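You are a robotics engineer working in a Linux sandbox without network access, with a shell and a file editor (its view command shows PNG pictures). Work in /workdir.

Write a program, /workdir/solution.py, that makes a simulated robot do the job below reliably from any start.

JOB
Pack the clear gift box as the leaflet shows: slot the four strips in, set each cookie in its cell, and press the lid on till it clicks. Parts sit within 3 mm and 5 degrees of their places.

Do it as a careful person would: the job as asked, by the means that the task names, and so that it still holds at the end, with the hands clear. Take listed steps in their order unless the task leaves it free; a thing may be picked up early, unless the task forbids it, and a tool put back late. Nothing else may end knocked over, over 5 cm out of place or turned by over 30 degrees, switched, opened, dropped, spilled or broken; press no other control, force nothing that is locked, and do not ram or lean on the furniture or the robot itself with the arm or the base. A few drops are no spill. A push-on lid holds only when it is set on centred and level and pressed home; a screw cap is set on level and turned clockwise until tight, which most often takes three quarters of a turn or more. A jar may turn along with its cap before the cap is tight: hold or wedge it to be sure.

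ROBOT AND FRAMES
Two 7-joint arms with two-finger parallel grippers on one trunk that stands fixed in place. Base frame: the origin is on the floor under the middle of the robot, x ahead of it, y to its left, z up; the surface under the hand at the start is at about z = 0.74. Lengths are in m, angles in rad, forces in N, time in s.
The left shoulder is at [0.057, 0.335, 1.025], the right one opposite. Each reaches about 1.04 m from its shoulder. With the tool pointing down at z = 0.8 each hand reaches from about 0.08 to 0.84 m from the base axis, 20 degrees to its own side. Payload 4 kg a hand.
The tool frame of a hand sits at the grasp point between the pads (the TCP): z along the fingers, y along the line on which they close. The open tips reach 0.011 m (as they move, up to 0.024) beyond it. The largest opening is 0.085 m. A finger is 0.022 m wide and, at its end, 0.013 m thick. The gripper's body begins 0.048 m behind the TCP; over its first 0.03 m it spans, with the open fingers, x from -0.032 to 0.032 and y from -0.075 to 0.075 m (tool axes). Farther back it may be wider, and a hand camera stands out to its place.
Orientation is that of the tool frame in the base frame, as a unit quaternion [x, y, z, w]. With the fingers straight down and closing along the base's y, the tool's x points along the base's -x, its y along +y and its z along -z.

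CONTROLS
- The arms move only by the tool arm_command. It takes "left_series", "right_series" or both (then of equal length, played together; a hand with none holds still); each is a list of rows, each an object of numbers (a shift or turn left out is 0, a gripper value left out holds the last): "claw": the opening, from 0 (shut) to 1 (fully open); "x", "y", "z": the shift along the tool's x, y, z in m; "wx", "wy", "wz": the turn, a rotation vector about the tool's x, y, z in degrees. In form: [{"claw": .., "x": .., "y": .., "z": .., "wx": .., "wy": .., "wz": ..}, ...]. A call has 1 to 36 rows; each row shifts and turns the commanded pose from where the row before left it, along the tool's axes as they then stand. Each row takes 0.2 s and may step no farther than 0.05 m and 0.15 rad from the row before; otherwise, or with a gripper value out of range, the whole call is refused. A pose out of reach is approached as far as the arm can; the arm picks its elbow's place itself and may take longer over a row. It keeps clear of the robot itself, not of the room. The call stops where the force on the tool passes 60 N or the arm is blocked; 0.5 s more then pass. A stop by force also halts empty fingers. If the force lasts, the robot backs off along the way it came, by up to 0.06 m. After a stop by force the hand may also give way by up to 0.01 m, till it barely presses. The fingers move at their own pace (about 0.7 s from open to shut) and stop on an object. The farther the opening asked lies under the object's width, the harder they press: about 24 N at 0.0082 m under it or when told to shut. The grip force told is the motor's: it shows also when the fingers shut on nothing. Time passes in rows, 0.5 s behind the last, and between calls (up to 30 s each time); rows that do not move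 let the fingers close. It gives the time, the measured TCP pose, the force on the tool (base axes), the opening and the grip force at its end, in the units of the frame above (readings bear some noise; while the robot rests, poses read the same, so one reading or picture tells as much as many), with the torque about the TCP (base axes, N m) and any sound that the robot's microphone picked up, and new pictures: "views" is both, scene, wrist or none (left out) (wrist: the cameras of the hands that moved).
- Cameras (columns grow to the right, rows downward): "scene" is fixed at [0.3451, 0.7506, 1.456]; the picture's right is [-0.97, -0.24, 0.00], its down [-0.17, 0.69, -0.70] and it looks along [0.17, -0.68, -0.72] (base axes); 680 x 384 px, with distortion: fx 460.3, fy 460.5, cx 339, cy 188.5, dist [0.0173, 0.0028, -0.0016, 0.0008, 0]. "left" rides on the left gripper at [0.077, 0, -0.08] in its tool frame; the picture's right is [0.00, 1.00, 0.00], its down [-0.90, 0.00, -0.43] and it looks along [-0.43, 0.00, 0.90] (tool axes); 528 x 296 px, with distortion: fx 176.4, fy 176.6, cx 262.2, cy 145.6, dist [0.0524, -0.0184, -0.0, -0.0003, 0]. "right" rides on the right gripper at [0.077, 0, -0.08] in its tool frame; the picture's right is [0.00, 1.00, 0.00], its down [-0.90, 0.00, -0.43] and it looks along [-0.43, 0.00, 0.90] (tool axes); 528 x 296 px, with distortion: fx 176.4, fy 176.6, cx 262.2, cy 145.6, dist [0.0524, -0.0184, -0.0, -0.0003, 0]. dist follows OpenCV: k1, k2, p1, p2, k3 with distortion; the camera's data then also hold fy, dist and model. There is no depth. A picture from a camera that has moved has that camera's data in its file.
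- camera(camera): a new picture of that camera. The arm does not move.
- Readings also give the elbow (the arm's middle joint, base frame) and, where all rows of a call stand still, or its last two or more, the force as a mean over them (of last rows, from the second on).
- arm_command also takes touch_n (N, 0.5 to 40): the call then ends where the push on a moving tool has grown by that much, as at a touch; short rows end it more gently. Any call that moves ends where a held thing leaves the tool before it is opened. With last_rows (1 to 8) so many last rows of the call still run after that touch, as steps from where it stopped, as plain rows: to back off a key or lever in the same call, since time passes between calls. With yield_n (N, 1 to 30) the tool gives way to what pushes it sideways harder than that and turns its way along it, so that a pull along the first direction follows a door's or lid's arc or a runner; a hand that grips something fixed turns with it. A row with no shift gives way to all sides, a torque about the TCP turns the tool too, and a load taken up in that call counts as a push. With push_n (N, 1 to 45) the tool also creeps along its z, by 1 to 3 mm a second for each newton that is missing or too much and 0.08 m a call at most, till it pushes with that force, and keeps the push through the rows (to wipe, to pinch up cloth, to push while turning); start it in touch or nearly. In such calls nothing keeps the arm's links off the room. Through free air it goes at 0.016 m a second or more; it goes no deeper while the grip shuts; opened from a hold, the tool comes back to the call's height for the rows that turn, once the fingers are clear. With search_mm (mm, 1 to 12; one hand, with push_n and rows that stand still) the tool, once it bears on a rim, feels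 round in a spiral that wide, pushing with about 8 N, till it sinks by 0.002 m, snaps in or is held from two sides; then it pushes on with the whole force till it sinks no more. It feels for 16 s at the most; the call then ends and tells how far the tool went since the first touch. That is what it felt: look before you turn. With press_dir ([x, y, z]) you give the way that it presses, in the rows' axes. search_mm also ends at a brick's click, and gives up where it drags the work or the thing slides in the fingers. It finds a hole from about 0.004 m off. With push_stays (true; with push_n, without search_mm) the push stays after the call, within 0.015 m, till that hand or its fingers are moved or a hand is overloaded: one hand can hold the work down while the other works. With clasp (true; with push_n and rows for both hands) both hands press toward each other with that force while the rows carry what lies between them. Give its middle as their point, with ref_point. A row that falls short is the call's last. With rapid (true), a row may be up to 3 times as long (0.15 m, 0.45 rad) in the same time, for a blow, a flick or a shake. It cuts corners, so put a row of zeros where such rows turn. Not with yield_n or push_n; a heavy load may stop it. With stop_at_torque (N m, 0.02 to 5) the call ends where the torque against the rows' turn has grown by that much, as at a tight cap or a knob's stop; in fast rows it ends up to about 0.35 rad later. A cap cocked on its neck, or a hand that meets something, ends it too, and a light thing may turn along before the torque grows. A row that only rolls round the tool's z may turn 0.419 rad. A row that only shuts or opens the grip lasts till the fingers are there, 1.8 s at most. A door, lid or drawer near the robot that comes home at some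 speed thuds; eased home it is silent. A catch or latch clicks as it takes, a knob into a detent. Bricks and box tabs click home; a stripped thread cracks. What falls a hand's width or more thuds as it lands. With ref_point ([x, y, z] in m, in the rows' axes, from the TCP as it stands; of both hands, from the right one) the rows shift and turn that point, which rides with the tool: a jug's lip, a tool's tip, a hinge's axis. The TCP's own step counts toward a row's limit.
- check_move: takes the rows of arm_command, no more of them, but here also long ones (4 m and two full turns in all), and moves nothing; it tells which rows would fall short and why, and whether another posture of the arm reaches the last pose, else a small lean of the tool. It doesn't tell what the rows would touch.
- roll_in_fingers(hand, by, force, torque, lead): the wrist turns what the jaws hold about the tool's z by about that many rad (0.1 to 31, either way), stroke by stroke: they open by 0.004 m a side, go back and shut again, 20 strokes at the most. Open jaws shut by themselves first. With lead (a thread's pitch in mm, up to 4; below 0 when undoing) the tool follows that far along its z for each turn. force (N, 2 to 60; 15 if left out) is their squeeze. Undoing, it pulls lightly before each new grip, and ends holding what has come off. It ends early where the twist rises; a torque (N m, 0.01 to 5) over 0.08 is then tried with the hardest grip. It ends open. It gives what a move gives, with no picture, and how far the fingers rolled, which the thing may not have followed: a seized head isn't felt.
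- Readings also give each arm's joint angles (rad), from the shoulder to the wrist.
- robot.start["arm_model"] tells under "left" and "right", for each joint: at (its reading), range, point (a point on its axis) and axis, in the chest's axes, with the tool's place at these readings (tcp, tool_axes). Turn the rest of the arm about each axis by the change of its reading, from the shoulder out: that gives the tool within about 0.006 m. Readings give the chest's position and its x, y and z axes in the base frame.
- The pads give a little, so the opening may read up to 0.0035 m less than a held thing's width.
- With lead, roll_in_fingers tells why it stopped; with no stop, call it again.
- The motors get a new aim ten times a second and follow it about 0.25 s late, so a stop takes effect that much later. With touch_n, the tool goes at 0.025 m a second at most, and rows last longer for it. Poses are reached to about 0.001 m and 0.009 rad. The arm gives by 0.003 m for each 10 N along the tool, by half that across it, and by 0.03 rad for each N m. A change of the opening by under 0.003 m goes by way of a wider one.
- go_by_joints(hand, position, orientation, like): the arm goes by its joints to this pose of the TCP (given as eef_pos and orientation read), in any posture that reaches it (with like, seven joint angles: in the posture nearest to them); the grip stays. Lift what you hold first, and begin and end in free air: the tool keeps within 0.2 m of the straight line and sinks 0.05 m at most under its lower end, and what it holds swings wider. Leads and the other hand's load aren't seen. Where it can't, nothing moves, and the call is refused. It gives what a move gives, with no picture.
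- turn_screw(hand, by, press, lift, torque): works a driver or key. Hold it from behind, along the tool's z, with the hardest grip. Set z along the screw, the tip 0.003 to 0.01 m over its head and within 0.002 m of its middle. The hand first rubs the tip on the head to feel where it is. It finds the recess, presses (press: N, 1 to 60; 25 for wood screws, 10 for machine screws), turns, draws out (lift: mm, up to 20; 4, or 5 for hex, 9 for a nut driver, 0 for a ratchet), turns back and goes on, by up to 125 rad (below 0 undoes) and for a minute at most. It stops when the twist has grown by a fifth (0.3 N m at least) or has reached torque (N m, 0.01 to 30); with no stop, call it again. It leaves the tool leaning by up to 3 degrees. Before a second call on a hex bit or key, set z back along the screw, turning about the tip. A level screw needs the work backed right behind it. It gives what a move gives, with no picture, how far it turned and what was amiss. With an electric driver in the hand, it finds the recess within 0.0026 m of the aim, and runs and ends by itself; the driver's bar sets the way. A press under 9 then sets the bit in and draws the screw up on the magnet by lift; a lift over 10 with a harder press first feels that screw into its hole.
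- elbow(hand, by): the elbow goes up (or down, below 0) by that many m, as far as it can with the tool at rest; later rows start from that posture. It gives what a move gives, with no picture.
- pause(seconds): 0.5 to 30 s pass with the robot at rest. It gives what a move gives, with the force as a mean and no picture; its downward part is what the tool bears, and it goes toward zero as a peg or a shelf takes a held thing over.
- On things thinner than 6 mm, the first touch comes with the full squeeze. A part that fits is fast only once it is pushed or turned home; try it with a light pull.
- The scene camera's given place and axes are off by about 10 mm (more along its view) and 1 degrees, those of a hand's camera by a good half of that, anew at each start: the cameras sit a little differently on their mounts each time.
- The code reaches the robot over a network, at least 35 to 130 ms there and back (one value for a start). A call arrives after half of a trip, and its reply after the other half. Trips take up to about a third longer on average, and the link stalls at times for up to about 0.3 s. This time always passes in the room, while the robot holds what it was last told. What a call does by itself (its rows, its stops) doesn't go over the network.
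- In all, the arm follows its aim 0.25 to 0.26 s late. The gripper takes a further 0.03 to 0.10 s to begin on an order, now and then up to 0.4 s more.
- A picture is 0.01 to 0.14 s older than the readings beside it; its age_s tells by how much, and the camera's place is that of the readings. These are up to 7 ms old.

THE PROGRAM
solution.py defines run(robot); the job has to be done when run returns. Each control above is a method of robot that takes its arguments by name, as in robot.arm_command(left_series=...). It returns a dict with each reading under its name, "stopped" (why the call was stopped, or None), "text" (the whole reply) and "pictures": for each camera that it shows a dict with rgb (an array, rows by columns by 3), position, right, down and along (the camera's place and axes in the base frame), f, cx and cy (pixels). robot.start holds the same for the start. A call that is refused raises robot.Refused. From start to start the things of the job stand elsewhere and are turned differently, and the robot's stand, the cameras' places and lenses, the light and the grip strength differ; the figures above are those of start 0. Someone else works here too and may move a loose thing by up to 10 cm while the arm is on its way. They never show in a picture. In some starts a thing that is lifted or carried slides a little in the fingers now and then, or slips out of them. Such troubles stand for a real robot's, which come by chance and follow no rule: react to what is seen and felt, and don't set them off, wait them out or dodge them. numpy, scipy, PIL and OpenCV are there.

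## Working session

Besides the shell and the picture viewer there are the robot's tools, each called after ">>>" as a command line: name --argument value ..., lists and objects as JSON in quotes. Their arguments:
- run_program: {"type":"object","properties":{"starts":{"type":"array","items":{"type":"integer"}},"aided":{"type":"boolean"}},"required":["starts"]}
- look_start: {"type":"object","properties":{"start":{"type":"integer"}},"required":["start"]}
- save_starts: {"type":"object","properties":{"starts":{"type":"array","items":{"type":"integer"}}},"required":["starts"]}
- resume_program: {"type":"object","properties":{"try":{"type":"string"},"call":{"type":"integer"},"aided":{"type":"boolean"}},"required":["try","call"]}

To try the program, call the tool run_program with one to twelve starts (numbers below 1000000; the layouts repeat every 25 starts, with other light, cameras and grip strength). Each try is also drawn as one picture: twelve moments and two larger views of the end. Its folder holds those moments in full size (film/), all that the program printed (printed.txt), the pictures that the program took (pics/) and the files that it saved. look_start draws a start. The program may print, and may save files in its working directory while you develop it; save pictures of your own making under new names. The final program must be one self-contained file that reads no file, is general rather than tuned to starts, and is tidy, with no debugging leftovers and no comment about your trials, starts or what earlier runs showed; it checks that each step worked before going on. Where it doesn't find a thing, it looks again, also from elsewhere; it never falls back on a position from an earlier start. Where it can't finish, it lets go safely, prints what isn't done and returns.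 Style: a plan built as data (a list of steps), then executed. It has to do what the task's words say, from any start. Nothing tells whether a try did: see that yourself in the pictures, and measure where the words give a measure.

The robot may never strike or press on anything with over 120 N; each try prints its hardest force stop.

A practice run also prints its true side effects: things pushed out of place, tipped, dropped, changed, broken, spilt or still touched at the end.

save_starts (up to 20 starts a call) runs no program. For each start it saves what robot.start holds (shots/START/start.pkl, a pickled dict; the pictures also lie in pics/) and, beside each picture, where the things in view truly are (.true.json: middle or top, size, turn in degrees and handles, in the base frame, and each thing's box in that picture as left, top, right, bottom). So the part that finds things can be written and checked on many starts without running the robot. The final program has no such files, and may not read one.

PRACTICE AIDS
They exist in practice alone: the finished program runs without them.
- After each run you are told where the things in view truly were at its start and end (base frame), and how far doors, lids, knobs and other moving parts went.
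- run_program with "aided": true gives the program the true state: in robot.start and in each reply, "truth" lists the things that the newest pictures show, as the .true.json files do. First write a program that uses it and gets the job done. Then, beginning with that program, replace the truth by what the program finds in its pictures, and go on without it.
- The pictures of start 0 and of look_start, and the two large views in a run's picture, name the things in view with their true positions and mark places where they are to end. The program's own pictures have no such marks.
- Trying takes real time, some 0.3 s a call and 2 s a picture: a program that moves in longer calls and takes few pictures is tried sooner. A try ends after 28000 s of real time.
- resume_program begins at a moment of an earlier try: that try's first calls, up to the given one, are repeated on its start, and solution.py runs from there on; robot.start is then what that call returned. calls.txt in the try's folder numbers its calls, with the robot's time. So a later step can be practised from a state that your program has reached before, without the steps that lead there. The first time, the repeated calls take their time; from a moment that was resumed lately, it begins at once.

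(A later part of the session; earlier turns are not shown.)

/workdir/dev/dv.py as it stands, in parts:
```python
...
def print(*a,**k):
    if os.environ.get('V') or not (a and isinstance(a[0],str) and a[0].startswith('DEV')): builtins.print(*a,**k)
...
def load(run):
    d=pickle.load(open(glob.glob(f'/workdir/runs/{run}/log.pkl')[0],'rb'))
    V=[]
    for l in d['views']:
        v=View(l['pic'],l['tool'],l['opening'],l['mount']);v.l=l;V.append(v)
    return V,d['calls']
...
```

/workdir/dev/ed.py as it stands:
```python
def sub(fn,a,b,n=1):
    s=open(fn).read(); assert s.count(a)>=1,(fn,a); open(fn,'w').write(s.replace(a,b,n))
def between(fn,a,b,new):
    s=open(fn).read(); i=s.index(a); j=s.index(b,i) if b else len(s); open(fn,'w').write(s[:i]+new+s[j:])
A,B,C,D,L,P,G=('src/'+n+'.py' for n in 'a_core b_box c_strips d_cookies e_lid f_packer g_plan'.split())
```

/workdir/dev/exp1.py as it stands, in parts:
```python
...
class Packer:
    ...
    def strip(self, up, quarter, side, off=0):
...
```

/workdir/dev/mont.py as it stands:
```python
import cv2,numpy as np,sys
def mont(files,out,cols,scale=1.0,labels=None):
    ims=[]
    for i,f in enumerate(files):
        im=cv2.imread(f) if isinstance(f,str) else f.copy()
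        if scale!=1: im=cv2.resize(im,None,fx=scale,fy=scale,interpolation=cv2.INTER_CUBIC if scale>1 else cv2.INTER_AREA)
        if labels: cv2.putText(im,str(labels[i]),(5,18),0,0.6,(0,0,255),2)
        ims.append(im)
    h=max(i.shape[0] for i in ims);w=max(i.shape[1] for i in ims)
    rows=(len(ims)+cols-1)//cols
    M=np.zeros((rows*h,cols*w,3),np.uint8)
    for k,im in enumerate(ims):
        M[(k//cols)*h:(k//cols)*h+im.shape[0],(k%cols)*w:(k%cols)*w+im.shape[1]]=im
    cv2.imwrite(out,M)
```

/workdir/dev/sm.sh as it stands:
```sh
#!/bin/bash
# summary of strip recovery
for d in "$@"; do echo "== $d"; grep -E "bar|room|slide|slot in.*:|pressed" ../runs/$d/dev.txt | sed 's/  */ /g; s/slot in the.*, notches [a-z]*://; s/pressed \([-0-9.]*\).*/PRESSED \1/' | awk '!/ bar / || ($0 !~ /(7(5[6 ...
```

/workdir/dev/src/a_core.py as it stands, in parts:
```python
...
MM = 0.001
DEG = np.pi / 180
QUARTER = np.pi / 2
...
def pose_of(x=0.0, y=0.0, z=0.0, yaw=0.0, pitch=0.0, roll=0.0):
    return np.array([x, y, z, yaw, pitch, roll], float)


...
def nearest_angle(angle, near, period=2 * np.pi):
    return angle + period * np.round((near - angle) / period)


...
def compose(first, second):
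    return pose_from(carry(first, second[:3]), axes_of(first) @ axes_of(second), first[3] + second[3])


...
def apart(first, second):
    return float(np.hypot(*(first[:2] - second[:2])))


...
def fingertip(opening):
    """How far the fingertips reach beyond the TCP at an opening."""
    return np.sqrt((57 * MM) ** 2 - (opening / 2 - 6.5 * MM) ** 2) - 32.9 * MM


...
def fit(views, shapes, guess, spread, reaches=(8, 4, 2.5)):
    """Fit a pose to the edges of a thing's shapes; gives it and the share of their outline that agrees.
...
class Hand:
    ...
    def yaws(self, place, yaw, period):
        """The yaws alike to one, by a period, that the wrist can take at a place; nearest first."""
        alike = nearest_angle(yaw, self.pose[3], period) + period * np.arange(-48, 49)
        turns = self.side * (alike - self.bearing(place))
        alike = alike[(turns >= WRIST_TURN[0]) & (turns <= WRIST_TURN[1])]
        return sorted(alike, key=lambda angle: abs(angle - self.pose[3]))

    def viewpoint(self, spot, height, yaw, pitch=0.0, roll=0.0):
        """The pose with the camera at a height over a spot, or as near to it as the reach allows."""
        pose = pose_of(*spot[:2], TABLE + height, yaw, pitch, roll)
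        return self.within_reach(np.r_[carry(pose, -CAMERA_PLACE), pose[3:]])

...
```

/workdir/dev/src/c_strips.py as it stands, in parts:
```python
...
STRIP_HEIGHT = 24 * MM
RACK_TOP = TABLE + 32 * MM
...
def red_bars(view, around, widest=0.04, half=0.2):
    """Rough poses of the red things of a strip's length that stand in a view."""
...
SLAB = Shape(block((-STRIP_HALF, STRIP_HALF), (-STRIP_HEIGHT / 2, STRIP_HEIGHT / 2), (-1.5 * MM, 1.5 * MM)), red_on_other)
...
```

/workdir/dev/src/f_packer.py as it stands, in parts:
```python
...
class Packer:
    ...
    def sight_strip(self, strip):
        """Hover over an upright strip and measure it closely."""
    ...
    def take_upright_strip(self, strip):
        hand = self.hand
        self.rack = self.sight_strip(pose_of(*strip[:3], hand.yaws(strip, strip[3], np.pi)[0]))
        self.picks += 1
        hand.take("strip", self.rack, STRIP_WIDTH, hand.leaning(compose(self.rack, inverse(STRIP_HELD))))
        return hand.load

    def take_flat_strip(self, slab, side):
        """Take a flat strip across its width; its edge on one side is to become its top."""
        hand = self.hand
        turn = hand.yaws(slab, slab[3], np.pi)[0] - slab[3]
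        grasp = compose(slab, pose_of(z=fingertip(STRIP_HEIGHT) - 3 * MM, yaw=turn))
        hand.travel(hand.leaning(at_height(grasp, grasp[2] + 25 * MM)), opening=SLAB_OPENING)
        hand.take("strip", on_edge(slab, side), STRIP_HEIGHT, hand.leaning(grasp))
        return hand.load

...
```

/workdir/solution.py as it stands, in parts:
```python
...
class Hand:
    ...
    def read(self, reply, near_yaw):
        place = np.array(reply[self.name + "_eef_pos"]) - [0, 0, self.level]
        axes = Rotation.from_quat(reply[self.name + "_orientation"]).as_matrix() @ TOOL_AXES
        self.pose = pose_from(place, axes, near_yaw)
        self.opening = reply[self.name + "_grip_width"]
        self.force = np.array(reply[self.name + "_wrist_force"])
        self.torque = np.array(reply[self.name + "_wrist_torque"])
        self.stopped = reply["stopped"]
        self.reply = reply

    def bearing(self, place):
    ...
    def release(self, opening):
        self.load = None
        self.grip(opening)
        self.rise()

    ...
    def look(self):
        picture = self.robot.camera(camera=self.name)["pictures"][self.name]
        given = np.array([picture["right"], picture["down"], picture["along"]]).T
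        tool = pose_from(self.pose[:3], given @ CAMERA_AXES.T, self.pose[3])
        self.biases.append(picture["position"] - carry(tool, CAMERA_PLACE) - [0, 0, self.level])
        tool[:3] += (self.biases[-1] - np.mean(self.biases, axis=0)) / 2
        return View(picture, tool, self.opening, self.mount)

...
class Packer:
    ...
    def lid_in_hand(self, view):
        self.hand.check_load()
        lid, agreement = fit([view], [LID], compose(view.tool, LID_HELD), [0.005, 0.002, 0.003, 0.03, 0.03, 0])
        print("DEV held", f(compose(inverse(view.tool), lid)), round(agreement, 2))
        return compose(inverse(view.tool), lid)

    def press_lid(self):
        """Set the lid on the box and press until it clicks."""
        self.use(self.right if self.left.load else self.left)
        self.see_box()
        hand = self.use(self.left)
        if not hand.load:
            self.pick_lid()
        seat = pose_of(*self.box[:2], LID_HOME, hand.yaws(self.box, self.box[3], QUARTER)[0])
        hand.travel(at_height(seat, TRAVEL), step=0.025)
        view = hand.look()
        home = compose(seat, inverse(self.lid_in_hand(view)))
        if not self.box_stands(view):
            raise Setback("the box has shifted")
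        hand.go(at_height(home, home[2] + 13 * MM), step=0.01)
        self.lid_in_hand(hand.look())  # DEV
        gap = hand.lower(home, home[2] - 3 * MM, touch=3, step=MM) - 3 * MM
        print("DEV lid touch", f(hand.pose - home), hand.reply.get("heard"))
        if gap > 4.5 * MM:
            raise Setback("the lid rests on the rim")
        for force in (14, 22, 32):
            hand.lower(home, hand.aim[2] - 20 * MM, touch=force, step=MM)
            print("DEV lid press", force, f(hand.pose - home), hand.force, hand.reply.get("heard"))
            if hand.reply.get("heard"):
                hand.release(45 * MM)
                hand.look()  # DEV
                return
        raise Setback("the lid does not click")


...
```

>>> run_program --starts '[55,56,64,74,78,80]' --aided true

```text
start 55: the program ran to its end; ended at 523 s after 221 calls; force stops 0; side effects: none; picture: runs/027_start55/film.png
truly, at the start (base frame, m): 
truly, at the end (base frame, m): clear gift box middle [0.354, 0.077, 0.758], turned -92.0 degrees; red divider strip middle [0.327, 0.078, 0.756], turned -92.0 degrees; red divider strip middle [0.38, 0.076, 0.756], turned -92.0 degrees; red divider strip middle [0.355, 0.104, 0.756], turned -2.0 degrees; red divider strip middle [0.353, 0.051, 0.756], turned -2.0 degrees; yellow pineapple cookie middle [0.38, -0.141, 0.757], turned 70.0 degrees; yellow pineapple cookie middle [0.291, -0.222, 0.753], turned -82.0 degrees; yellow pineapple cookie middle [0.556, -0.108, 0.757], turned -23.0 degrees; yellow pineapple cookie middle [0.525, -0.229, 0.753], turned 98.0 degrees; brown cocoa cookie middle [0.273, -0.106, 0.753], turned 109.0 degrees; brown cocoa cookie middle [0.502, 0.04, 0.753], turned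 -146.0 degrees; brown cocoa cookie middle [0.617, 0.013, 0.753], turned 9.0 degrees; brown cocoa cookie middle [0.597, -0.284, 0.753], turned 112.0 degrees; clear square lid middle [0.379, 0.34, 0.76], turned -122.0 degrees; green dotted ring middle [0.347, -0.503, 0.765], turned -90.0 degrees; yellow fluted disc middle [0.347, -0.417, 0.761], turned -90.0 degrees
51 slot in the near strip, notches up: dropped
103 slot in the far strip, notches up: dropped
138 slot in the left strip, notches down: dropped
186 slot in the right strip, notches down: dropped
221 The box is packed and shut.

start 56: the program ran to its end; ended at 471 s after 208 calls; force stops 0; side effects: none; picture: runs/027_start56/film.png
truly, at the start (base frame, m): 
truly, at the end (base frame, m): clear gift box middle [0.409, 0.021, 0.758], turned -93.0 degrees; red divider strip middle [0.382, 0.022, 0.756], turned -93.0 degrees; red divider strip middle [0.435, 0.019, 0.756], turned -93.0 degrees; red divider strip middle [0.41, 0.047, 0.756], turned 176.0 degrees; red divider strip middle [0.407, -0.006, 0.756], turned 177.0 degrees; white sugar cookie middle [0.453, -0.296, 0.753], turned 41.0 degrees; yellow pineapple cookie middle [0.585, -0.185, 0.757], turned -170.0 degrees; yellow pineapple cookie middle [0.463, -0.136, 0.757], turned 42.0 degrees; yellow pineapple cookie middle [0.679, -0.002, 0.753], turned -66.0 degrees; brown cocoa cookie middle [0.628, -0.301, 0.753], turned 88.0 degrees; brown cocoa cookie middle [0.712, -0.177, 0.753], turned -9.0 degrees; brown cocoa cookie middle [0.567, -0.296, 0.753], turned -123.0 degrees; brown cocoa cookie middle [0.472, -0.204, 0.757], turned -11.0 degrees; clear square lid middle [0.414, 0.247, 0.76], turned -81.0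 degrees; yellow fluted disc middle [0.397, -0.467, 0.761], turned -90.0 degrees; yellow fluted disc middle [0.397, -0.381, 0.761], turned -90.0 degrees
53 slot in the near strip, notches up: dropped
97 slot in the far strip, notches up: dropped
151 slot in the left strip, notches down: dropped
186 slot in the right strip, notches down: dropped
208 The box is packed and shut.

start 64: the program ran to its end; ended at 669 s after 280 calls; force stops 0; side effects: none; picture: runs/027_start64/film.png
truly, at the start (base frame, m): 
truly, at the end (base frame, m): clear gift box middle [0.474, 0.027, 0.758], turned -93.0 degrees; red divider strip middle [0.447, 0.029, 0.756], turned -93.0 degrees; red divider strip middle [0.5, 0.026, 0.756], turned -93.0 degrees; red divider strip middle [0.475, 0.054, 0.756], turned -3.0 degrees; red divider strip middle [0.473, 0.001, 0.756], turned -3.0 degrees; white sugar cookie middle [0.696, -0.138, 0.757], turned -141.0 degrees; yellow pineapple cookie middle [0.436, -0.284, 0.753], turned -32.0 degrees; yellow pineapple cookie middle [0.663, -0.043, 0.753], turned -156.0 degrees; yellow pineapple cookie middle [0.768, -0.128, 0.753], turned 135.0 degrees; yellow pineapple cookie middle [0.427, -0.127, 0.757], turned -44.0 degrees; brown cocoa cookie middle [0.604, -0.137, 0.757], turned 89.0 degrees; brown cocoa cookie middle [0.588, -0.267, 0.753], turned -12.0 degrees; brown cocoa cookie middle [0.595, -0.032, 0.753], turned -166.0 degrees; brown cocoa cookie middle [0.718, -0.3, 0.753], turned 135.0 degrees; clear square lid middle [0.507, 0.298, 0.76], turned 69.0 degrees; yellow fluted disc middle [0.447, -0.467, 0.761], turned -90.0 degrees
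51 slot in the near strip, notches up: dropped
107 slot in the far strip, notches up: dropped
160 slot in the left strip, notches down: dropped
192 slot in the right strip, notches down: the left arm was stopped: stopped in row 7 (left hand): the held thing left the tool; the commanded pose is now
207 slot in the right strip, notches down: dropped
258 slot in the right strip, notches down: the strip does not go into its grooves
280 The box is packed and shut.

start 74: the program ran to its end; ended at 490 s after 214 calls; force stops 0; side effects: none; picture: runs/027_start74/film.png
truly, at the start (base frame, m): 
truly, at the end (base frame, m): 
51 slot in the near strip, notches up: dropped
103 slot in the far strip, notches up: dropped
155 slot in the left strip, notches down: dropped
190 slot in the right strip, notches down: dropped
214 The box is packed and shut.

start 78: the program ran to its end; ended at 462 s after 193 calls; force stops 0; side effects: none; picture: runs/027_start78/film.png
truly, at the start (base frame, m): 
truly, at the end (base frame, m): clear gift box middle [0.528, 0.084, 0.758], turned -99.0 degrees; red divider strip middle [0.503, 0.089, 0.756], turned -99.0 degrees; red divider strip middle [0.555, 0.08, 0.756], turned -99.0 degrees; red divider strip middle [0.533, 0.11, 0.756], turned -9.0 degrees; red divider strip middle [0.525, 0.058, 0.756], turned -9.0 degrees; white sugar cookie middle [0.825, -0.093, 0.753], turned 174.0 degrees; yellow pineapple cookie middle [0.677, 0.078, 0.753], turned -22.0 degrees; yellow pineapple cookie middle [0.896, -0.096, 0.753], turned -136.0 degrees; yellow pineapple cookie middle [0.728, -0.216, 0.753], turned -131.0 degrees; yellow pineapple cookie middle [0.549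, -0.14, 0.757], turned -30.0 degrees; brown cocoa cookie middle [0.451, -0.219, 0.753], turned 112.0 degrees; brown cocoa cookie middle [0.657, -0.071, 0.757], turned -164.0 degrees; brown cocoa cookie middle [0.78, 0.037, 0.753], turned 14.0 degrees; clear square lid middle [0.541, 0.337, 0.76], turned -24.0 degrees; green dotted ring middle [0.497, -0.503, 0.765], turned -90.0 degrees; cocoa dough round middle [0.488, 0.564, 0.758], turned -90.0 degrees
51 slot in the near strip, notches up: dropped
90 slot in the far strip, notches up: dropped
124 slot in the left strip, notches down: the left arm fell short
150 slot in the right strip, notches down: dropped
193 The box is packed and shut.

start 80: the program ran to its end; ended at 424 s after 185 calls; force stops 0; side effects: none; picture: runs/027_start80/film.png
truly, at the start (base frame, m): 
truly, at the end (base frame, m): clear gift box middle [0.356, 0.075, 0.758], turned -91.0 degrees; red divider strip middle [0.329, 0.076, 0.756], turned -91.0 degrees; red divider strip middle [0.382, 0.074, 0.756], turned -91.0 degrees; red divider strip middle [0.356, 0.101, 0.756], turned 179.0 degrees; red divider strip middle [0.356, 0.049, 0.756], turned -1.0 degrees; white sugar cookie middle [0.379, -0.233, 0.753], turned 141.0 degrees; yellow pineapple cookie middle [0.38, -0.141, 0.757], turned 70.0 degrees; yellow pineapple cookie middle [0.291, -0.222, 0.753], turned -82.0 degrees; yellow pineapple cookie middle [0.525, -0.229, 0.753], turned 98.0 degrees; brown cocoa cookie middle [0.273, -0.106, 0.753], turned 109.0 degrees; brown cocoa cookie middle [0.502, 0.04, 0.753], turned -146.0 degrees; brown cocoa cookie middle [0.597, -0.284, 0.753], turned 112.0 degrees; clear square lid middle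 [0.379, 0.34, 0.76], turned -122.0 degrees; green dotted ring middle [0.347, -0.503, 0.765], turned -90.0 degrees; yellow fluted disc middle [0.347, -0.417, 0.761], turned -90.0 degrees; cocoa dough round middle [0.338, 0.564, 0.758], turned -90.0 degrees
51 slot in the near strip, notches up: dropped
86 slot in the far strip, notches up: dropped
123 slot in the left strip, notches down: dropped
161 slot in the right strip, notches down: dropped
185 The box is packed and shut.
```

```bash
cd /workdir/dev; ./sm.sh 027_start{55,56,64,74,78,80}; sed -n '/^2[1-6][0-9] /p' ../runs/027_start64/dev.txt | cut -c1-110 | head -24;  sed -n '/^1[12][0-9] /p' ../runs/027_start78/dev.txt | cut -c1-110 | tail -8
cat > t9.py <<'E'
from dv import *
for run in sys.argv[1:]:
    V,C=load(run);R=[t['centre'][:2] for n,k,r in C for t in r.get('truth') or [] if 'rack' in t['name']]
    print(run,'rack moved',np.round(np.linalg.norm(np.array(R[-1])-R[0])*1000))
E
python3 t9.py 027_start{55,56,64,74,78,80}
```

```text
== 027_start55
 51  dropped| 56 bar [527.6 197.7 761.4 88. -0. 4.9] 0.96| 56 room [0.22 0. ]| 58 slide [-22. 0.8] -1.3 True| 64 bar [507. 197.8 760.6 87.9 -0.3 7.6] 0.96| 64 room [0. 0.]| 93 PRESSED 0.5|103  dropped|108 bar [548.1 201. 766.5 87.5 -4.7 89.3] 0.96|108 room [0.11 0. ]|124 PRESSED 0.4|138  dropped|143 bar [561.7 195.8 760.4 87.2 -0. 4.8] 0.97|143 room [0. 0.]|172 PRESSED 0.4|186  dropped|191 bar [622.8 195.8 760.6 85.3 -0.1 5.3] 0.96|191 room [0. 0.]|220 PRESSED 0.5|

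== 027_start56
 53  dropped| 58 bar [608.6 148.1 760.4 72.5 0.1 4.2] 0.97| 58 room [0. 0.]| 87 PRESSED 0.3| 97  dropped|102 bar [654.2 134.5 761.7 71.8 0.3 6. ] 0.97|102 room [0.2 0. ]|104 slide [-20.9 6.9] -2.0 True|110 bar [639.7 139.8 762.4 71.6 -0.3 6.1] 0.95|110 room [0. 0.]|141 PRESSED 0.2|151  dropped|156 bar [666.5 127.4 771.4 68.3 -0.1 89. ] 0.96|156 room [0. 0.]|172 PRESSED 0.1|186  dropped|191 bar [709.3 110.9 770.6 70.8 0.1 89.6] 0.97|191 room [0. 0.]|207 PRESSED 0.1|

== 027_start64
 51  dropped| 56 bar [659.1 93.3 760. 91.4 -0.4 7.3] 0.98| 56 room [0.22 0. ]| 58 slide [-22. -0.6] -1.1 True| 64 bar [648.1 92.9 761. 91.5 0. 7.7] 0.96| 64 room [0.04 0. ]| 97 PRESSED 0.2|107  dropped|112 bar [683.3 90.8 759.6 88.6 0.2 5.2] 0.97|112 room [0.16 0. ]|114 slide [-22. 0.5] 0.1 True|120 bar [663.3 90.8 759.9 88.5 -0. 6.2] 0.97|120 room [0. 0.]|150 PRESSED 0.3|160  dropped|165 bar [696.6 95. 772. 90.6 0.3 88.6] 0.92|165 room [0. 0.]|181 PRESSED 0.4|185 bar [736.3 93.9 755.9 91.3 1.4 86.8] 0.92|192  the left arm was stopped: stopped in row 7 (left hand):|207  dropped|212 bar [733.5 91.2 767.6 92.4 4.5 87.6] 0.93|212 room [0. 0.]|258  the strip does not go into its grooves|263 bar [732.5 90.5 767.1 92.7 4.7 87.5] 0.91|263 room [0. 0.]|279 PRESSED 0.3|

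== 027_start74
 51  dropped| 56 bar [648. 188.9 760.2 73.5 -0.2 5.4] 0.97| 56 room [0.24 0. ]| 58 slide [-21.1 6.3] -0.1 True| 64 bar [629. 194.5 759.7 73.3 -0.1 6.7] 0.97| 64 room [0. 0.]| 93 PRESSED 0.7|103  dropped|108 bar [672.9 178.3 759.8 74.5 -0.4 5.5] 0.97|108 room [0.26 0. ]|110 slide [-21.2 5.9] -0.4 True|116 bar [653.5 183.4 759.7 74.2 -0.2 -0.6] 0.96|116 room [0. 0.]|145 PRESSED 0.5|155  dropped|160 bar [692.7 172.8 770.8 70.6 -0.1 89.8] 0.96|160 room [0.15 0. ]|176 PRESSED 0.6|190  dropped|195 bar [713.2 164.2 767. 75. 4.7 88.3] 0.92|195 room [0. 0.]|213 PRESSED 0.3|

== 027_start78
 51  dropped| 56 bar [688.6 204.5 771.1 94.1 -0.6 88.7] 0.93| 56 room [0. 0.]| 76 PRESSED 0.1| 90  dropped| 95 bar [724.8 202. 771.2 90.7 -0.2 88.4] 0.94| 95 room [0. 0.]|111 PRESSED -0.0|124  the left arm fell short|136 PRESSED -0.2|150  dropped|155 bar [790. 206.3 759.4 95.4 -0.2 4.4] 0.97|155 room [0. 0.]|192 PRESSED -0.1|

== 027_start80
 51  dropped| 56 bar [530.6 199.1 771.1 89.2 -0.1 89.6] 0.96| 56 room [0.22 0. ]| 72 PRESSED 0.6| 86  dropped|109 PRESSED 0.7|123  dropped|128 bar [583.7 194.8 770.8 87.7 0.1 88.3] 0.96|128 room [0. 0.]|147 PRESSED 0.4|161  dropped|166 bar [618.4 192.5 771.5 89.1 0.2 88.2] 0.96|166 room [0. 0.]|184 PRESSED 0.4|

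212 bar [733.5  91.2 767.6  92.4   4.5  87.6] 0.93
212 room [0. 0.]
214 strip [733.1  89.6 779.6  92.4  -0.    0. ] 0.98
216 grip strip [ 0.2 -0.2 -9.5  0.   0.   0. ] 0.0026 [ 1.4 -0.1  1.9]
219 box [0.4 0.9 0.  4.9] 0.99 0.99
219 held [ 1.   0.2 -9.5 -0.2 -0.  -0. ] 0.82
221 held [ 1.2  0.1 -9.5 -0.2 -0.   0. ] 0.86
221 stands [ 0.5  0.1 -0.4] 0.97
223 entry [ 0.2 -0.3 25.8  0.1 -0.2 -0.1] False
224 home [ 1.3 -1.2  9.   0.2 -0.3 -0.1] [-1.   1.1  1.7]
226 entry [ 0.6 -0.7 26.7  0.1 -0.1 -0.1] False
227 home [ 1.3 -0.4  9.   0.2 -0.2 -0.1] [0.4 0.5 1.6]
229 entry [-1.4  0.  27.6  0.1 -0.2 -0.1] False
230 home [ 0.9  0.   8.9  0.2 -0.3 -0.1] [ 0.7 -0.1  1. ]
232 entry [ 0.5  0.  27.8  0.2 -0.1 -0.1] False
233 home [ 0.3 -0.3  8.6  0.1 -0.2  0.1] [-0.8  0.4  1.6]
235 entry [-0.6  0.1 27.6  0.1 -0.2  0.1] False
236 home [ 0.5 -0.5  8.1  0.2 -0.5  0.1] [-0.5  0.1  0.6]
238 entry [-0.4 -1.5 26.8  0.1 -0.3  0.1] False
239 home [-1.3 -0.8  7.9  0.2 -0.5  0.3] [-0.2  0.4  1.1]
241 entry [ 1.9 -0.9 27.   0.2  0.1  0. ] False
242 home [ 0.9 -0.2  7.9  0.3 -0.3 -0. ] [0.2 0.9 0.6]
244 entry [ 0.8 -0.9 26.9 -0.1  0.1  0.2] False
245 home [ 0.6  0.2  8.  -0.1 -0.1  0.2] [-0.7  0.9  1.4]
123 short [-5.3 -0.1 -1.1]
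124 short [-5.3  0.6 -0.6]
124 slot in the left strip, notches down: the left arm fell short
125 short [-3.5  0.6 -5.8]
127 box [-0.  -0.1  0.  -1.1] 0.97 0.98
127 held [-0.9  0.2 -9.2 -0.3 -0.   0. ] 0.86
129 held [-1.1  0.3 -9.2 -0.2 -0.  -0. ] 0.89
129 stands [-0.2 -0.1 -0.1] 0.91
027_start55 rack moved 11.0
027_start56 rack moved 7.0
027_start64 rack moved 13.0
027_start74 rack moved 21.0
027_start78 rack moved 2.0
027_start80 rack moved 2.0
```

```bash
cd /workdir/dev; python3 - <<'E'
from ed import *
sub(P,'''        self.rack = self.sight_strip(pose_of(*strip[:3], hand.yaws(strip, strip[3], np.pi)[0]))
''','''        self.rack = self.sight_strip(hand.facing(pose_of(*strip[:5])))
''')
sub(P,'''        turn = hand.yaws(slab, slab[3], np.pi)[0] - slab[3]
        grasp = compose(slab, pose_of(z=fingertip(STRIP_HEIGHT) - 3 * MM, yaw=turn))
''','''        grasp = compose(hand.facing(slab), pose_of(z=fingertip(STRIP_HEIGHT) - 3 * MM))
''')
sub(A,'''    def viewpoint(''','''    def facing(self, pose):
        """The pose of a thing whose two ends are alike, turned as suits the wrist best."""
        return compose(pose, pose_of(yaw=self.yaws(pose, pose[3], np.pi)[0] - pose[3]))

    def viewpoint(''')
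E
cat > t10.py <<'E'
from dv import *
import os
starts = [pose_of(z=-depth, roll=roll * DEG) for depth in (8 * MM, 26 * MM) for roll in (-45, 0, 45, 90)]
R=[]
for run in sorted(glob.glob('/workdir/runs/027_*'))[int(sys.argv[1])::2]:
    V,C=load(os.path.basename(run))
    W=[v for v in V if any(w=='<genexpr>' for w in v.l['where']) and 'pick_fallen_strip' in v.l['where']]
    for views in zip(W[::2],W[1::2]):
        T=[t for v in views for t in v.l['truth'] if 'strip' in t['name']]
        for view in views:
          for bar in red_bars(view,view.eye,0.06):
            t=min(T,key=lambda t:apart(np.array(t['centre']),bar))
            if t['centre'][2]==0.756: continue
            slab,a=max([fit(views,[SLAB],bar+s,[0.01,0.01,0.01,0.1,0.1,0.5],(10,5,2.5)) for s in starts],key=lambda i:i[1])
            r,b=fit(views,[SLAB],pose_of(*slab[:2],RACK_TOP-12*MM,slab[3],0,QUARTER),[0.01,0.01,0,0.1,0,0],(5,2.5))
            R.append((t['centre'][2],t['tilt'],round(slab[2]*1000,1),round(slab[4]/DEG,1),round(nearest_angle(slab[5],0,np.pi)/DEG),round(a,2),round(b,2)))
pickle.dump(R,open(f'r{sys.argv[1]}.pkl','wb'))
E
(python3 t10.py 0 & python3 t10.py 1; wait); python3 - <<'E'
import pickle,numpy as np
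np.set_printoptions(precision=2,suppress=True,linewidth=200)
R=np.array(pickle.load(open('/workdir/dev/r0.pkl','rb'))+pickle.load(open('/workdir/dev/r1.pkl','rb')))
for z in np.unique(R[:,0]):
    S=R[R[:,0]==z];print(z,len(S),'min',np.c_[S[:,2],abs(S[:,3:5]),S[:,5:],S[:,5]-S[:,6]].min(0),'max',np.c_[S[:,2],abs(S[:,3:5]),S[:,5:],S[:,5]-S[:,6]].max(0))
E
```

```text
0.749 1 min [759.6    0.2    4.     0.97   0.18   0.79] max [759.6    0.2    4.     0.97   0.18   0.79]
0.759 31 min [759.4    0.     1.     0.95   0.02   0.77] max [762.4    0.4    8.     0.98   0.21   0.94]
0.76 114 min [755.9    0.    75.     0.74   0.52  -0.06] max [762.5    1.8   89.     0.94   0.91   0.24]
0.766 4 min [766.5    4.5   88.     0.91   0.89   0.01] max [767.6    4.7   89.     0.96   0.95   0.03]
0.77 9 min [770.6    0.1   88.     0.92   0.91   0.  ] max [772.     0.6   90.     0.97   0.97   0.01]
```

```bash
cd /workdir/dev; python3 - <<'E'
from ed import *
sub(P,'''        self.lid_in_hand(hand.look())  # DEV
''','')
sub(P,'for force in (14, 22, 32):','for force in (22, 30, 40):')
sub(P,'''            if hand.reply.get("heard"):
                hand.release(45 * MM)
                hand.look()  # DEV
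''','''            if "snap" in hand.heard:
                hand.release(45 * MM)
                hand.look()  # DEV
''')
sub(A,'''        self.force = np.array(reply[self.name + "_wrist_force"])
        self.torque = np.array(reply[self.name + "_wrist_torque"])
        self.stopped = reply["stopped"]
        self.reply = reply
''','''        self.force = np.array(reply[self.name + "_wrist_force"])  # DEV
        self.stopped = reply["stopped"]
        self.heard = reply.get("heard") or ""
''')
s=open(P).read().replace('hand.reply.get("heard")','hand.heard');open(P,'w').write(s)
E
python3 - <<'E'
import pickle,glob,collections
c=collections.Counter()
for f in glob.glob('/workdir/runs/02[2-7]*/log.pkl'):
    for n,k,r in pickle.load(open(f,'rb'))['calls']:
        if r.get('heard'): c[repr(r['heard'])]+=1; last=r
print(c); print(last['text'][-300:])
E
cat src/*.py wrap.py > ../solution.py
```

```text
Counter({"'snap'": 17})
s z of: [2.618, -5.411]
chest position: [-0.0001, -0.0, 1.025]
chest axes: [[1.0, 0.0, 0.0], [0.0, 1.0, 0.0], [0.0, 0.0, 1.0]]
heard: snap
stopped in row 15 (left hand): the force on the tool changed by as much as was asked; the commanded pose now lies on the row's line, as far along as the tool got
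```

>>> run_program --starts '[41,43,78,80,81,89,98,99]' --aided true

```text
start 41: the program ran to its end; ended at 542 s after 226 calls; force stops 0; side effects: none; picture: runs/028_start41/film.png
truly, at the start (base frame, m): clear gift box middle [0.503, 0.126, 0.758], turned 175.0 degrees; red divider strip middle [0.663, 0.232, 0.76], turned -101.0 degrees; red divider strip middle [0.696, 0.226, 0.76], turned -101.0 degrees; red divider strip middle [0.728, 0.22, 0.76], turned -101.0 degrees; red divider strip middle [0.76, 0.213, 0.76], turned -101.0 degrees; white sugar cookie middle [0.413, -0.107, 0.753], turned 69.0 degrees; yellow pineapple cookie middle [0.681, -0.028, 0.757], turned -2.0 degrees; yellow pineapple cookie middle [0.654, -0.179, 0.753], turned -180.0 degrees; yellow pineapple cookie middle [0.765, 0.07, 0.753], turned -58.0 degrees; yellow pineapple cookie middle [0.755, -0.198, 0.753], turned -134.0 degrees; brown cocoa cookie middle [0.577, -0.174, 0.753], turned 66.0 degrees; brown cocoa cookie middle [0.738, -0.066, 0.757], turned -50.0 degrees; brown cocoa cookie middle [0.601, -0.023, 0.757], turned -17.0 degrees; brown cocoa cookie middle [0.659, 0.057, 0.753], turned 46.0 degrees; clear square lid middle [0.516, 0.337, 0.76], turned 171.0 degrees; yellow fluted disc middle [0.497, -0.281, 0.761], turned -90.0 degrees
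truly, at the end (base frame, m): clear gift box middle [0.519, 0.153, 0.758], turned 174.0 degrees; red divider strip middle [0.492, 0.155, 0.756], turned -96.0 degrees; red divider strip middle [0.544, 0.15, 0.756], turned -96.0 degrees; red divider strip middle [0.579, 0.184, 0.766], turned -109.0 degrees; red divider strip middle [0.76, 0.213, 0.76], turned -102.0 degrees; white sugar cookie middle [0.413, -0.107, 0.753], turned 69.0 degrees; yellow pineapple cookie middle [0.681, -0.028, 0.757], turned -2.0 degrees; yellow pineapple cookie middle [0.654, -0.179, 0.753], turned -180.0 degrees; yellow pineapple cookie middle [0.765, 0.07, 0.753], turned -58.0 degrees; yellow pineapple cookie middle [0.755, -0.198, 0.753], turned -134.0 degrees; brown cocoa cookie middle [0.577, -0.174, 0.753], turned 66.0 degrees; brown cocoa cookie middle [0.738, -0.066, 0.757], turned -50.0 degrees; brown cocoa cookie middle [0.601, -0.023, 0.757], turned -17.0 degrees; brown cocoa cookie middle [0.659, 0.057, 0.753], turned 46.0 degrees; clear square lid middle [0.516, 0.337, 0.76], turned 171.0 degrees; green dotted ring middle [0.497, -0.453, 0.765], turned -90.0 degrees
85 slot in the left strip, notches down: the left arm was stopped: stopped in row 13 (left hand): the held thing left the tool; the commanded pose is now
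114 slot in the left strip, notches down: the fallen strip cannot be got at
144 slot in the left strip, notches down: the fallen strip cannot be got at
174 slot in the left strip, notches down: the fallen strip cannot be got at
225 slot in the left strip, notches down: the strip does not go into its grooves
226 Not done: slot in the left strip, notches down; press down the left strip, notches down; slot in the right strip, notches down; press down the right s

start 43: the program ran to its end; ended at 704 s after 311 calls; force stops 0; side effects: none; picture: runs/028_start43/film.png
truly, at the start (base frame, m): clear gift box middle [0.375, 0.081, 0.758], turned -94.0 degrees; red divider strip middle [0.522, 0.186, 0.76], turned -66.0 degrees; red divider strip middle [0.552, 0.2, 0.76], turned -66.0 degrees; red divider strip middle [0.583, 0.213, 0.76], turned -66.0 degrees; red divider strip middle [0.613, 0.227, 0.76], turned -66.0 degrees; white sugar cookie middle [0.525, -0.229, 0.753], turned 33.0 degrees; yellow pineapple cookie middle [0.352, -0.217, 0.753], turned 161.0 degrees; yellow pineapple cookie middle [0.416, -0.055, 0.757], turned -57.0 degrees; yellow pineapple cookie middle [0.329, -0.136, 0.757], turned 45.0 degrees; yellow pineapple cookie middle [0.535, 0.026, 0.753], turned 70.0 degrees; brown cocoa cookie middle [0.403, -0.142, 0.757], turned -54.0 degrees; brown cocoa cookie middle [0.343, -0.064, 0.757], turned -62.0 degrees; brown cocoa cookie middle [0.613, -0.257, 0.753], turned -106.0 degrees; brown cocoa cookie middle [0.521, -0.131, 0.757], turned 61.0 degrees; clear square lid middle [0.353, 0.31, 0.76], turned -169.0 degrees; white guide ring middle [0.519, -0.331, 0.761], turned -90.0 degrees
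truly, at the end (base frame, m): clear gift box middle [0.376, 0.081, 0.758], turned -94.0 degrees; red divider strip middle [0.35, 0.083, 0.756], turned -94.0 degrees; red divider strip middle [0.403, 0.079, 0.756], turned -94.0 degrees; red divider strip middle [0.378, 0.108, 0.756], turned -4.0 degrees; red divider strip middle [0.375, 0.055, 0.756], turned -4.0 degrees; white sugar cookie middle [0.376, 0.08, 0.757], turned 32.0 degrees; yellow pineapple cookie middle [0.429, 0.077, 0.757], turned -149.0 degrees; yellow pineapple cookie middle [0.323, 0.084, 0.757], turned -122.0 degrees; yellow pineapple cookie middle [0.38, 0.135, 0.757], turned 116.0 degrees; yellow pineapple cookie middle [0.373, 0.027, 0.757], turned -165.0 degrees; brown cocoa cookie middle [0.425, 0.024, 0.757], turned -56.0 degrees; brown cocoa cookie middle [0.433, 0.131, 0.757], turned -67.0 degrees; brown cocoa cookie middle [0.319, 0.032, 0.757], turned -112.0 degrees; brown cocoa cookie middle [0.327, 0.139, 0.757], turned 58.0 degrees; clear square lid middle [0.376, 0.081, 0.787], turned 176.0 degrees; green dotted ring middle [0.347, -0.503, 0.765], turned -90.0 degrees
311 The box is packed and shut.

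start 78: the program ran to its end; ended at 976 s after 388 calls; force stops 0; side effects: none; picture: runs/028_start78/film.png
truly, at the start (base frame, m): 
truly, at the end (base frame, m): clear gift box middle [0.486, 0.1, 0.758], turned -100.0 degrees; red divider strip middle [0.46, 0.104, 0.756], turned -100.0 degrees; red divider strip middle [0.512, 0.095, 0.756], turned -100.0 degrees; red divider strip middle [0.491, 0.126, 0.756], turned -10.0 degrees; red divider strip middle [0.481, 0.073, 0.756], turned -10.0 degrees; white sugar cookie middle [0.486, 0.098, 0.757], turned 171.0 degrees; yellow pineapple cookie middle [0.537, 0.091, 0.757], turned -40.0 degrees; yellow pineapple cookie middle [0.896, -0.096, 0.753], turned -136.0 degrees; yellow pineapple cookie middle [0.434, 0.108, 0.757], turned -93.0 degrees; yellow pineapple cookie middle [0.495, 0.152, 0.757], turned -26.0 degrees; brown cocoa cookie middle [0.451, -0.219, 0.753], turned 112.0 degrees; brown cocoa cookie middle [0.657, -0.071, 0.757], turned -164.0 degrees; brown cocoa cookie middle [0.78, 0.037, 0.753], turned 14.0 degrees; clear square lid middle [0.541, 0.337, 0.76], turned -24.0 degrees; green dotted ring middle [0.497, -0.503, 0.765], turned -90.0 degrees; cocoa dough round middle [0.488, 0.564, 0.758], turned -90.0 degrees
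22 measure the right camera on the box: the views of the box disagree
246 set a yellow cookie in cell (0, -1): no yellow cookie was found
281 set a yellow cookie in cell (0, -1): no yellow cookie was found
317 set a yellow cookie in cell (0, -1): no yellow cookie was found
352 set a yellow cookie in cell (0, -1): no yellow cookie was found
387 set a yellow cookie in cell (0, -1): no yellow cookie was found
388 Not done: set a yellow cookie in cell (0, -1); centre the cookie in cell (0, -1); set a brown cookie in cell (1, 1); centre the cookie in cell (1, 1);

start 80: the program ran to its end; ended at 624 s after 283 calls; force stops 0; side effects: none; picture: runs/028_start80/film.png
truly, at the start (base frame, m): 
truly, at the end (base frame, m): clear gift box middle [0.358, 0.077, 0.758], turned -90.0 degrees; red divider strip middle [0.331, 0.077, 0.756], turned -90.0 degrees; red divider strip middle [0.384, 0.077, 0.756], turned -90.0 degrees; red divider strip middle [0.357, 0.103, 0.756], turned 180.0 degrees; red divider strip middle [0.357, 0.051, 0.756], turned 180.0 degrees; white sugar cookie middle [0.357, 0.076, 0.757], turned 141.0 degrees; yellow pineapple cookie middle [0.411, 0.076, 0.757], turned 111.0 degrees; yellow pineapple cookie middle [0.359, 0.024, 0.757], turned -26.0 degrees; yellow pineapple cookie middle [0.357, 0.129, 0.757], turned -75.0 degrees; yellow pineapple cookie middle [0.305, 0.076, 0.757], turned 65.0 degrees; brown cocoa cookie middle [0.413, 0.129, 0.757], turned 105.0 degrees; brown cocoa cookie middle [0.305, 0.131, 0.757], turned -153.0 degrees; brown cocoa cookie middle [0.303, 0.024, 0.757], turned 6.0 degrees; brown cocoa cookie middle [0.411, 0.023, 0.757], turned 110.0 degrees; clear square lid middle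 [0.358, 0.077, 0.787], turned -90.0 degrees; green dotted ring middle [0.347, -0.503, 0.765], turned -90.0 degrees
283 The box is packed and shut.

start 81: the program ran to its end; ended at 601 s after 283 calls; force stops 0; side effects: none; picture: runs/028_start81/film.png
truly, at the start (base frame, m): 
truly, at the end (base frame, m): clear gift box middle [0.408, 0.022, 0.758], turned -93.0 degrees; red divider strip middle [0.381, 0.024, 0.756], turned -93.0 degrees; red divider strip middle [0.434, 0.021, 0.756], turned -93.0 degrees; red divider strip middle [0.41, 0.049, 0.756], turned 177.0 degrees; red divider strip middle [0.406, -0.004, 0.756], turned 177.0 degrees; white sugar cookie middle [0.408, 0.023, 0.757], turned 44.0 degrees; yellow pineapple cookie middle [0.355, 0.026, 0.757], turned -122.0 degrees; yellow pineapple cookie middle [0.461, 0.02, 0.757], turned 68.0 degrees; yellow pineapple cookie middle [0.405, -0.03, 0.757], turned -64.0 degrees; yellow pineapple cookie middle [0.41, 0.075, 0.757], turned 26.0 degrees; brown cocoa cookie middle [0.464, 0.074, 0.757], turned 89.0 degrees; brown cocoa cookie middle [0.351, -0.028, 0.757], turned -13.0 degrees; brown cocoa cookie middle [0.358, 0.078, 0.757], turned -119.0 degrees; brown cocoa cookie middle [0.459, -0.035, 0.757], turned -6.0 degrees; clear square lid middle [0.408, 0.022, 0.787], turned -93.0 degrees; yellow fluted disc middle [0.397, -0.467, 0.761], turned -90.0 degrees
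140 set a yellow cookie in cell (1, 0): the yellow cookie is no longer where it was seen
283 The box is packed and shut.

start 89: the program ran to its end; ended at 570 s after 260 calls; force stops 0; side effects: none; picture: runs/028_start89/film.png
truly, at the start (base frame, m): 
truly, at the end (base frame, m): 
78 slot in the near strip, notches up: the strip does not go into its grooves
122 slot in the near strip, notches up: the strip does not go into its grooves
175 slot in the near strip, notches up: the strip does not go into its grooves
217 slot in the near strip, notches up: the strip does not go into its grooves
259 slot in the near strip, notches up: the strip does not go into its grooves
260 Not done: slot in the near strip, notches up; press down the near strip, notches up; slot in the far strip, notches up; press down the far strip, notc

start 98: the program ran to its end; ended at 669 s after 303 calls; force stops 0; side effects: none; picture: runs/028_start98/film.png
truly, at the start (base frame, m): 
truly, at the end (base frame, m): clear gift box middle [0.42, 0.123, 0.758], turned -93.0 degrees; red divider strip middle [0.393, 0.124, 0.756], turned -94.0 degrees; red divider strip middle [0.446, 0.121, 0.756], turned -94.0 degrees; red divider strip middle [0.422, 0.149, 0.756], turned 177.0 degrees; red divider strip middle [0.418, 0.096, 0.756], turned 177.0 degrees; white sugar cookie middle [0.42, 0.123, 0.757], turned -93.0 degrees; yellow pineapple cookie middle [0.417, 0.069, 0.757], turned -158.0 degrees; yellow pineapple cookie middle [0.367, 0.127, 0.757], turned -25.0 degrees; yellow pineapple cookie middle [0.424, 0.175, 0.757], turned -149.0 degrees; yellow pineapple cookie middle [0.473, 0.118, 0.757], turned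 -158.0 degrees; brown cocoa cookie middle [0.477, 0.172, 0.757], turned 24.0 degrees; brown cocoa cookie middle [0.371, 0.179, 0.757], turned -55.0 degrees; brown cocoa cookie middle [0.364, 0.074, 0.757], turned -106.0 degrees; brown cocoa cookie middle [0.47, 0.066, 0.757], turned -21.0 degrees; clear square lid middle [0.42, 0.123, 0.787], turned 176.0 degrees; green dotted ring middle [0.397, -0.453, 0.765], turned -90.0 degrees
150 set a yellow cookie in cell (1, 0): the yellow cookie is no longer where it was seen
303 The box is packed and shut.

start 99: the program ran to its end; ended at 636 s after 283 calls; force stops 0; side effects: none; picture: runs/028_start99/film.png
truly, at the start (base frame, m): 
truly, at the end (base frame, m): clear gift box middle [0.468, 0.07, 0.758], turned -96.0 degrees; red divider strip middle [0.442, 0.072, 0.756], turned -96.0 degrees; red divider strip middle [0.494, 0.067, 0.756], turned -96.0 degrees; red divider strip middle [0.471, 0.096, 0.756], turned 174.0 degrees; red divider strip middle [0.466, 0.044, 0.756], turned 174.0 degrees; white sugar cookie middle [0.468, 0.069, 0.757], turned 135.0 degrees; yellow pineapple cookie middle [0.462, 0.018, 0.757], turned 141.0 degrees; yellow pineapple cookie middle [0.473, 0.122, 0.757], turned 151.0 degrees; yellow pineapple cookie middle [0.521, 0.064, 0.757], turned 132.0 degrees; yellow pineapple cookie middle [0.416, 0.077, 0.757], turned 94.0 degrees; brown cocoa cookie middle [0.41, 0.023, 0.757], turned 78.0 degrees; brown cocoa cookie middle [0.517, 0.012, 0.757], turned -104.0 degrees; brown cocoa cookie middle [0.421, 0.129, 0.757], turned 90.0 degrees; brown cocoa cookie middle [0.525, 0.117, 0.757], turned -25.0 degrees; clear square lid middle [0.468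, 0.07, 0.787], turned -96.0 degrees; yellow fluted disc middle [0.447, -0.467, 0.761], turned -90.0 degrees
283 The box is packed and shut.
```

```bash
cd /workdir; ls; ls runs | tail -20; wc -l dev/src/*.py dev/wrap.py
```

```text
dev
pics
runs
shots
solution.py
start0
026_start53
026_start55
026_start56
026_start64
026_start73
026_start74
027_start55
027_start56
027_start64
027_start74
027_start78
027_start80
028_start41
028_start43
028_start78
028_start80
028_start81
028_start89
028_start98
028_start99
  475 dev/src/a_core.py
   90 dev/src/b_box.py
  130 dev/src/c_strips.py
  134 dev/src/d_cookies.py
   48 dev/src/e_lid.py
  400 dev/src/f_packer.py
   50 dev/src/g_plan.py
   37 dev/wrap.py
 1364 total
```

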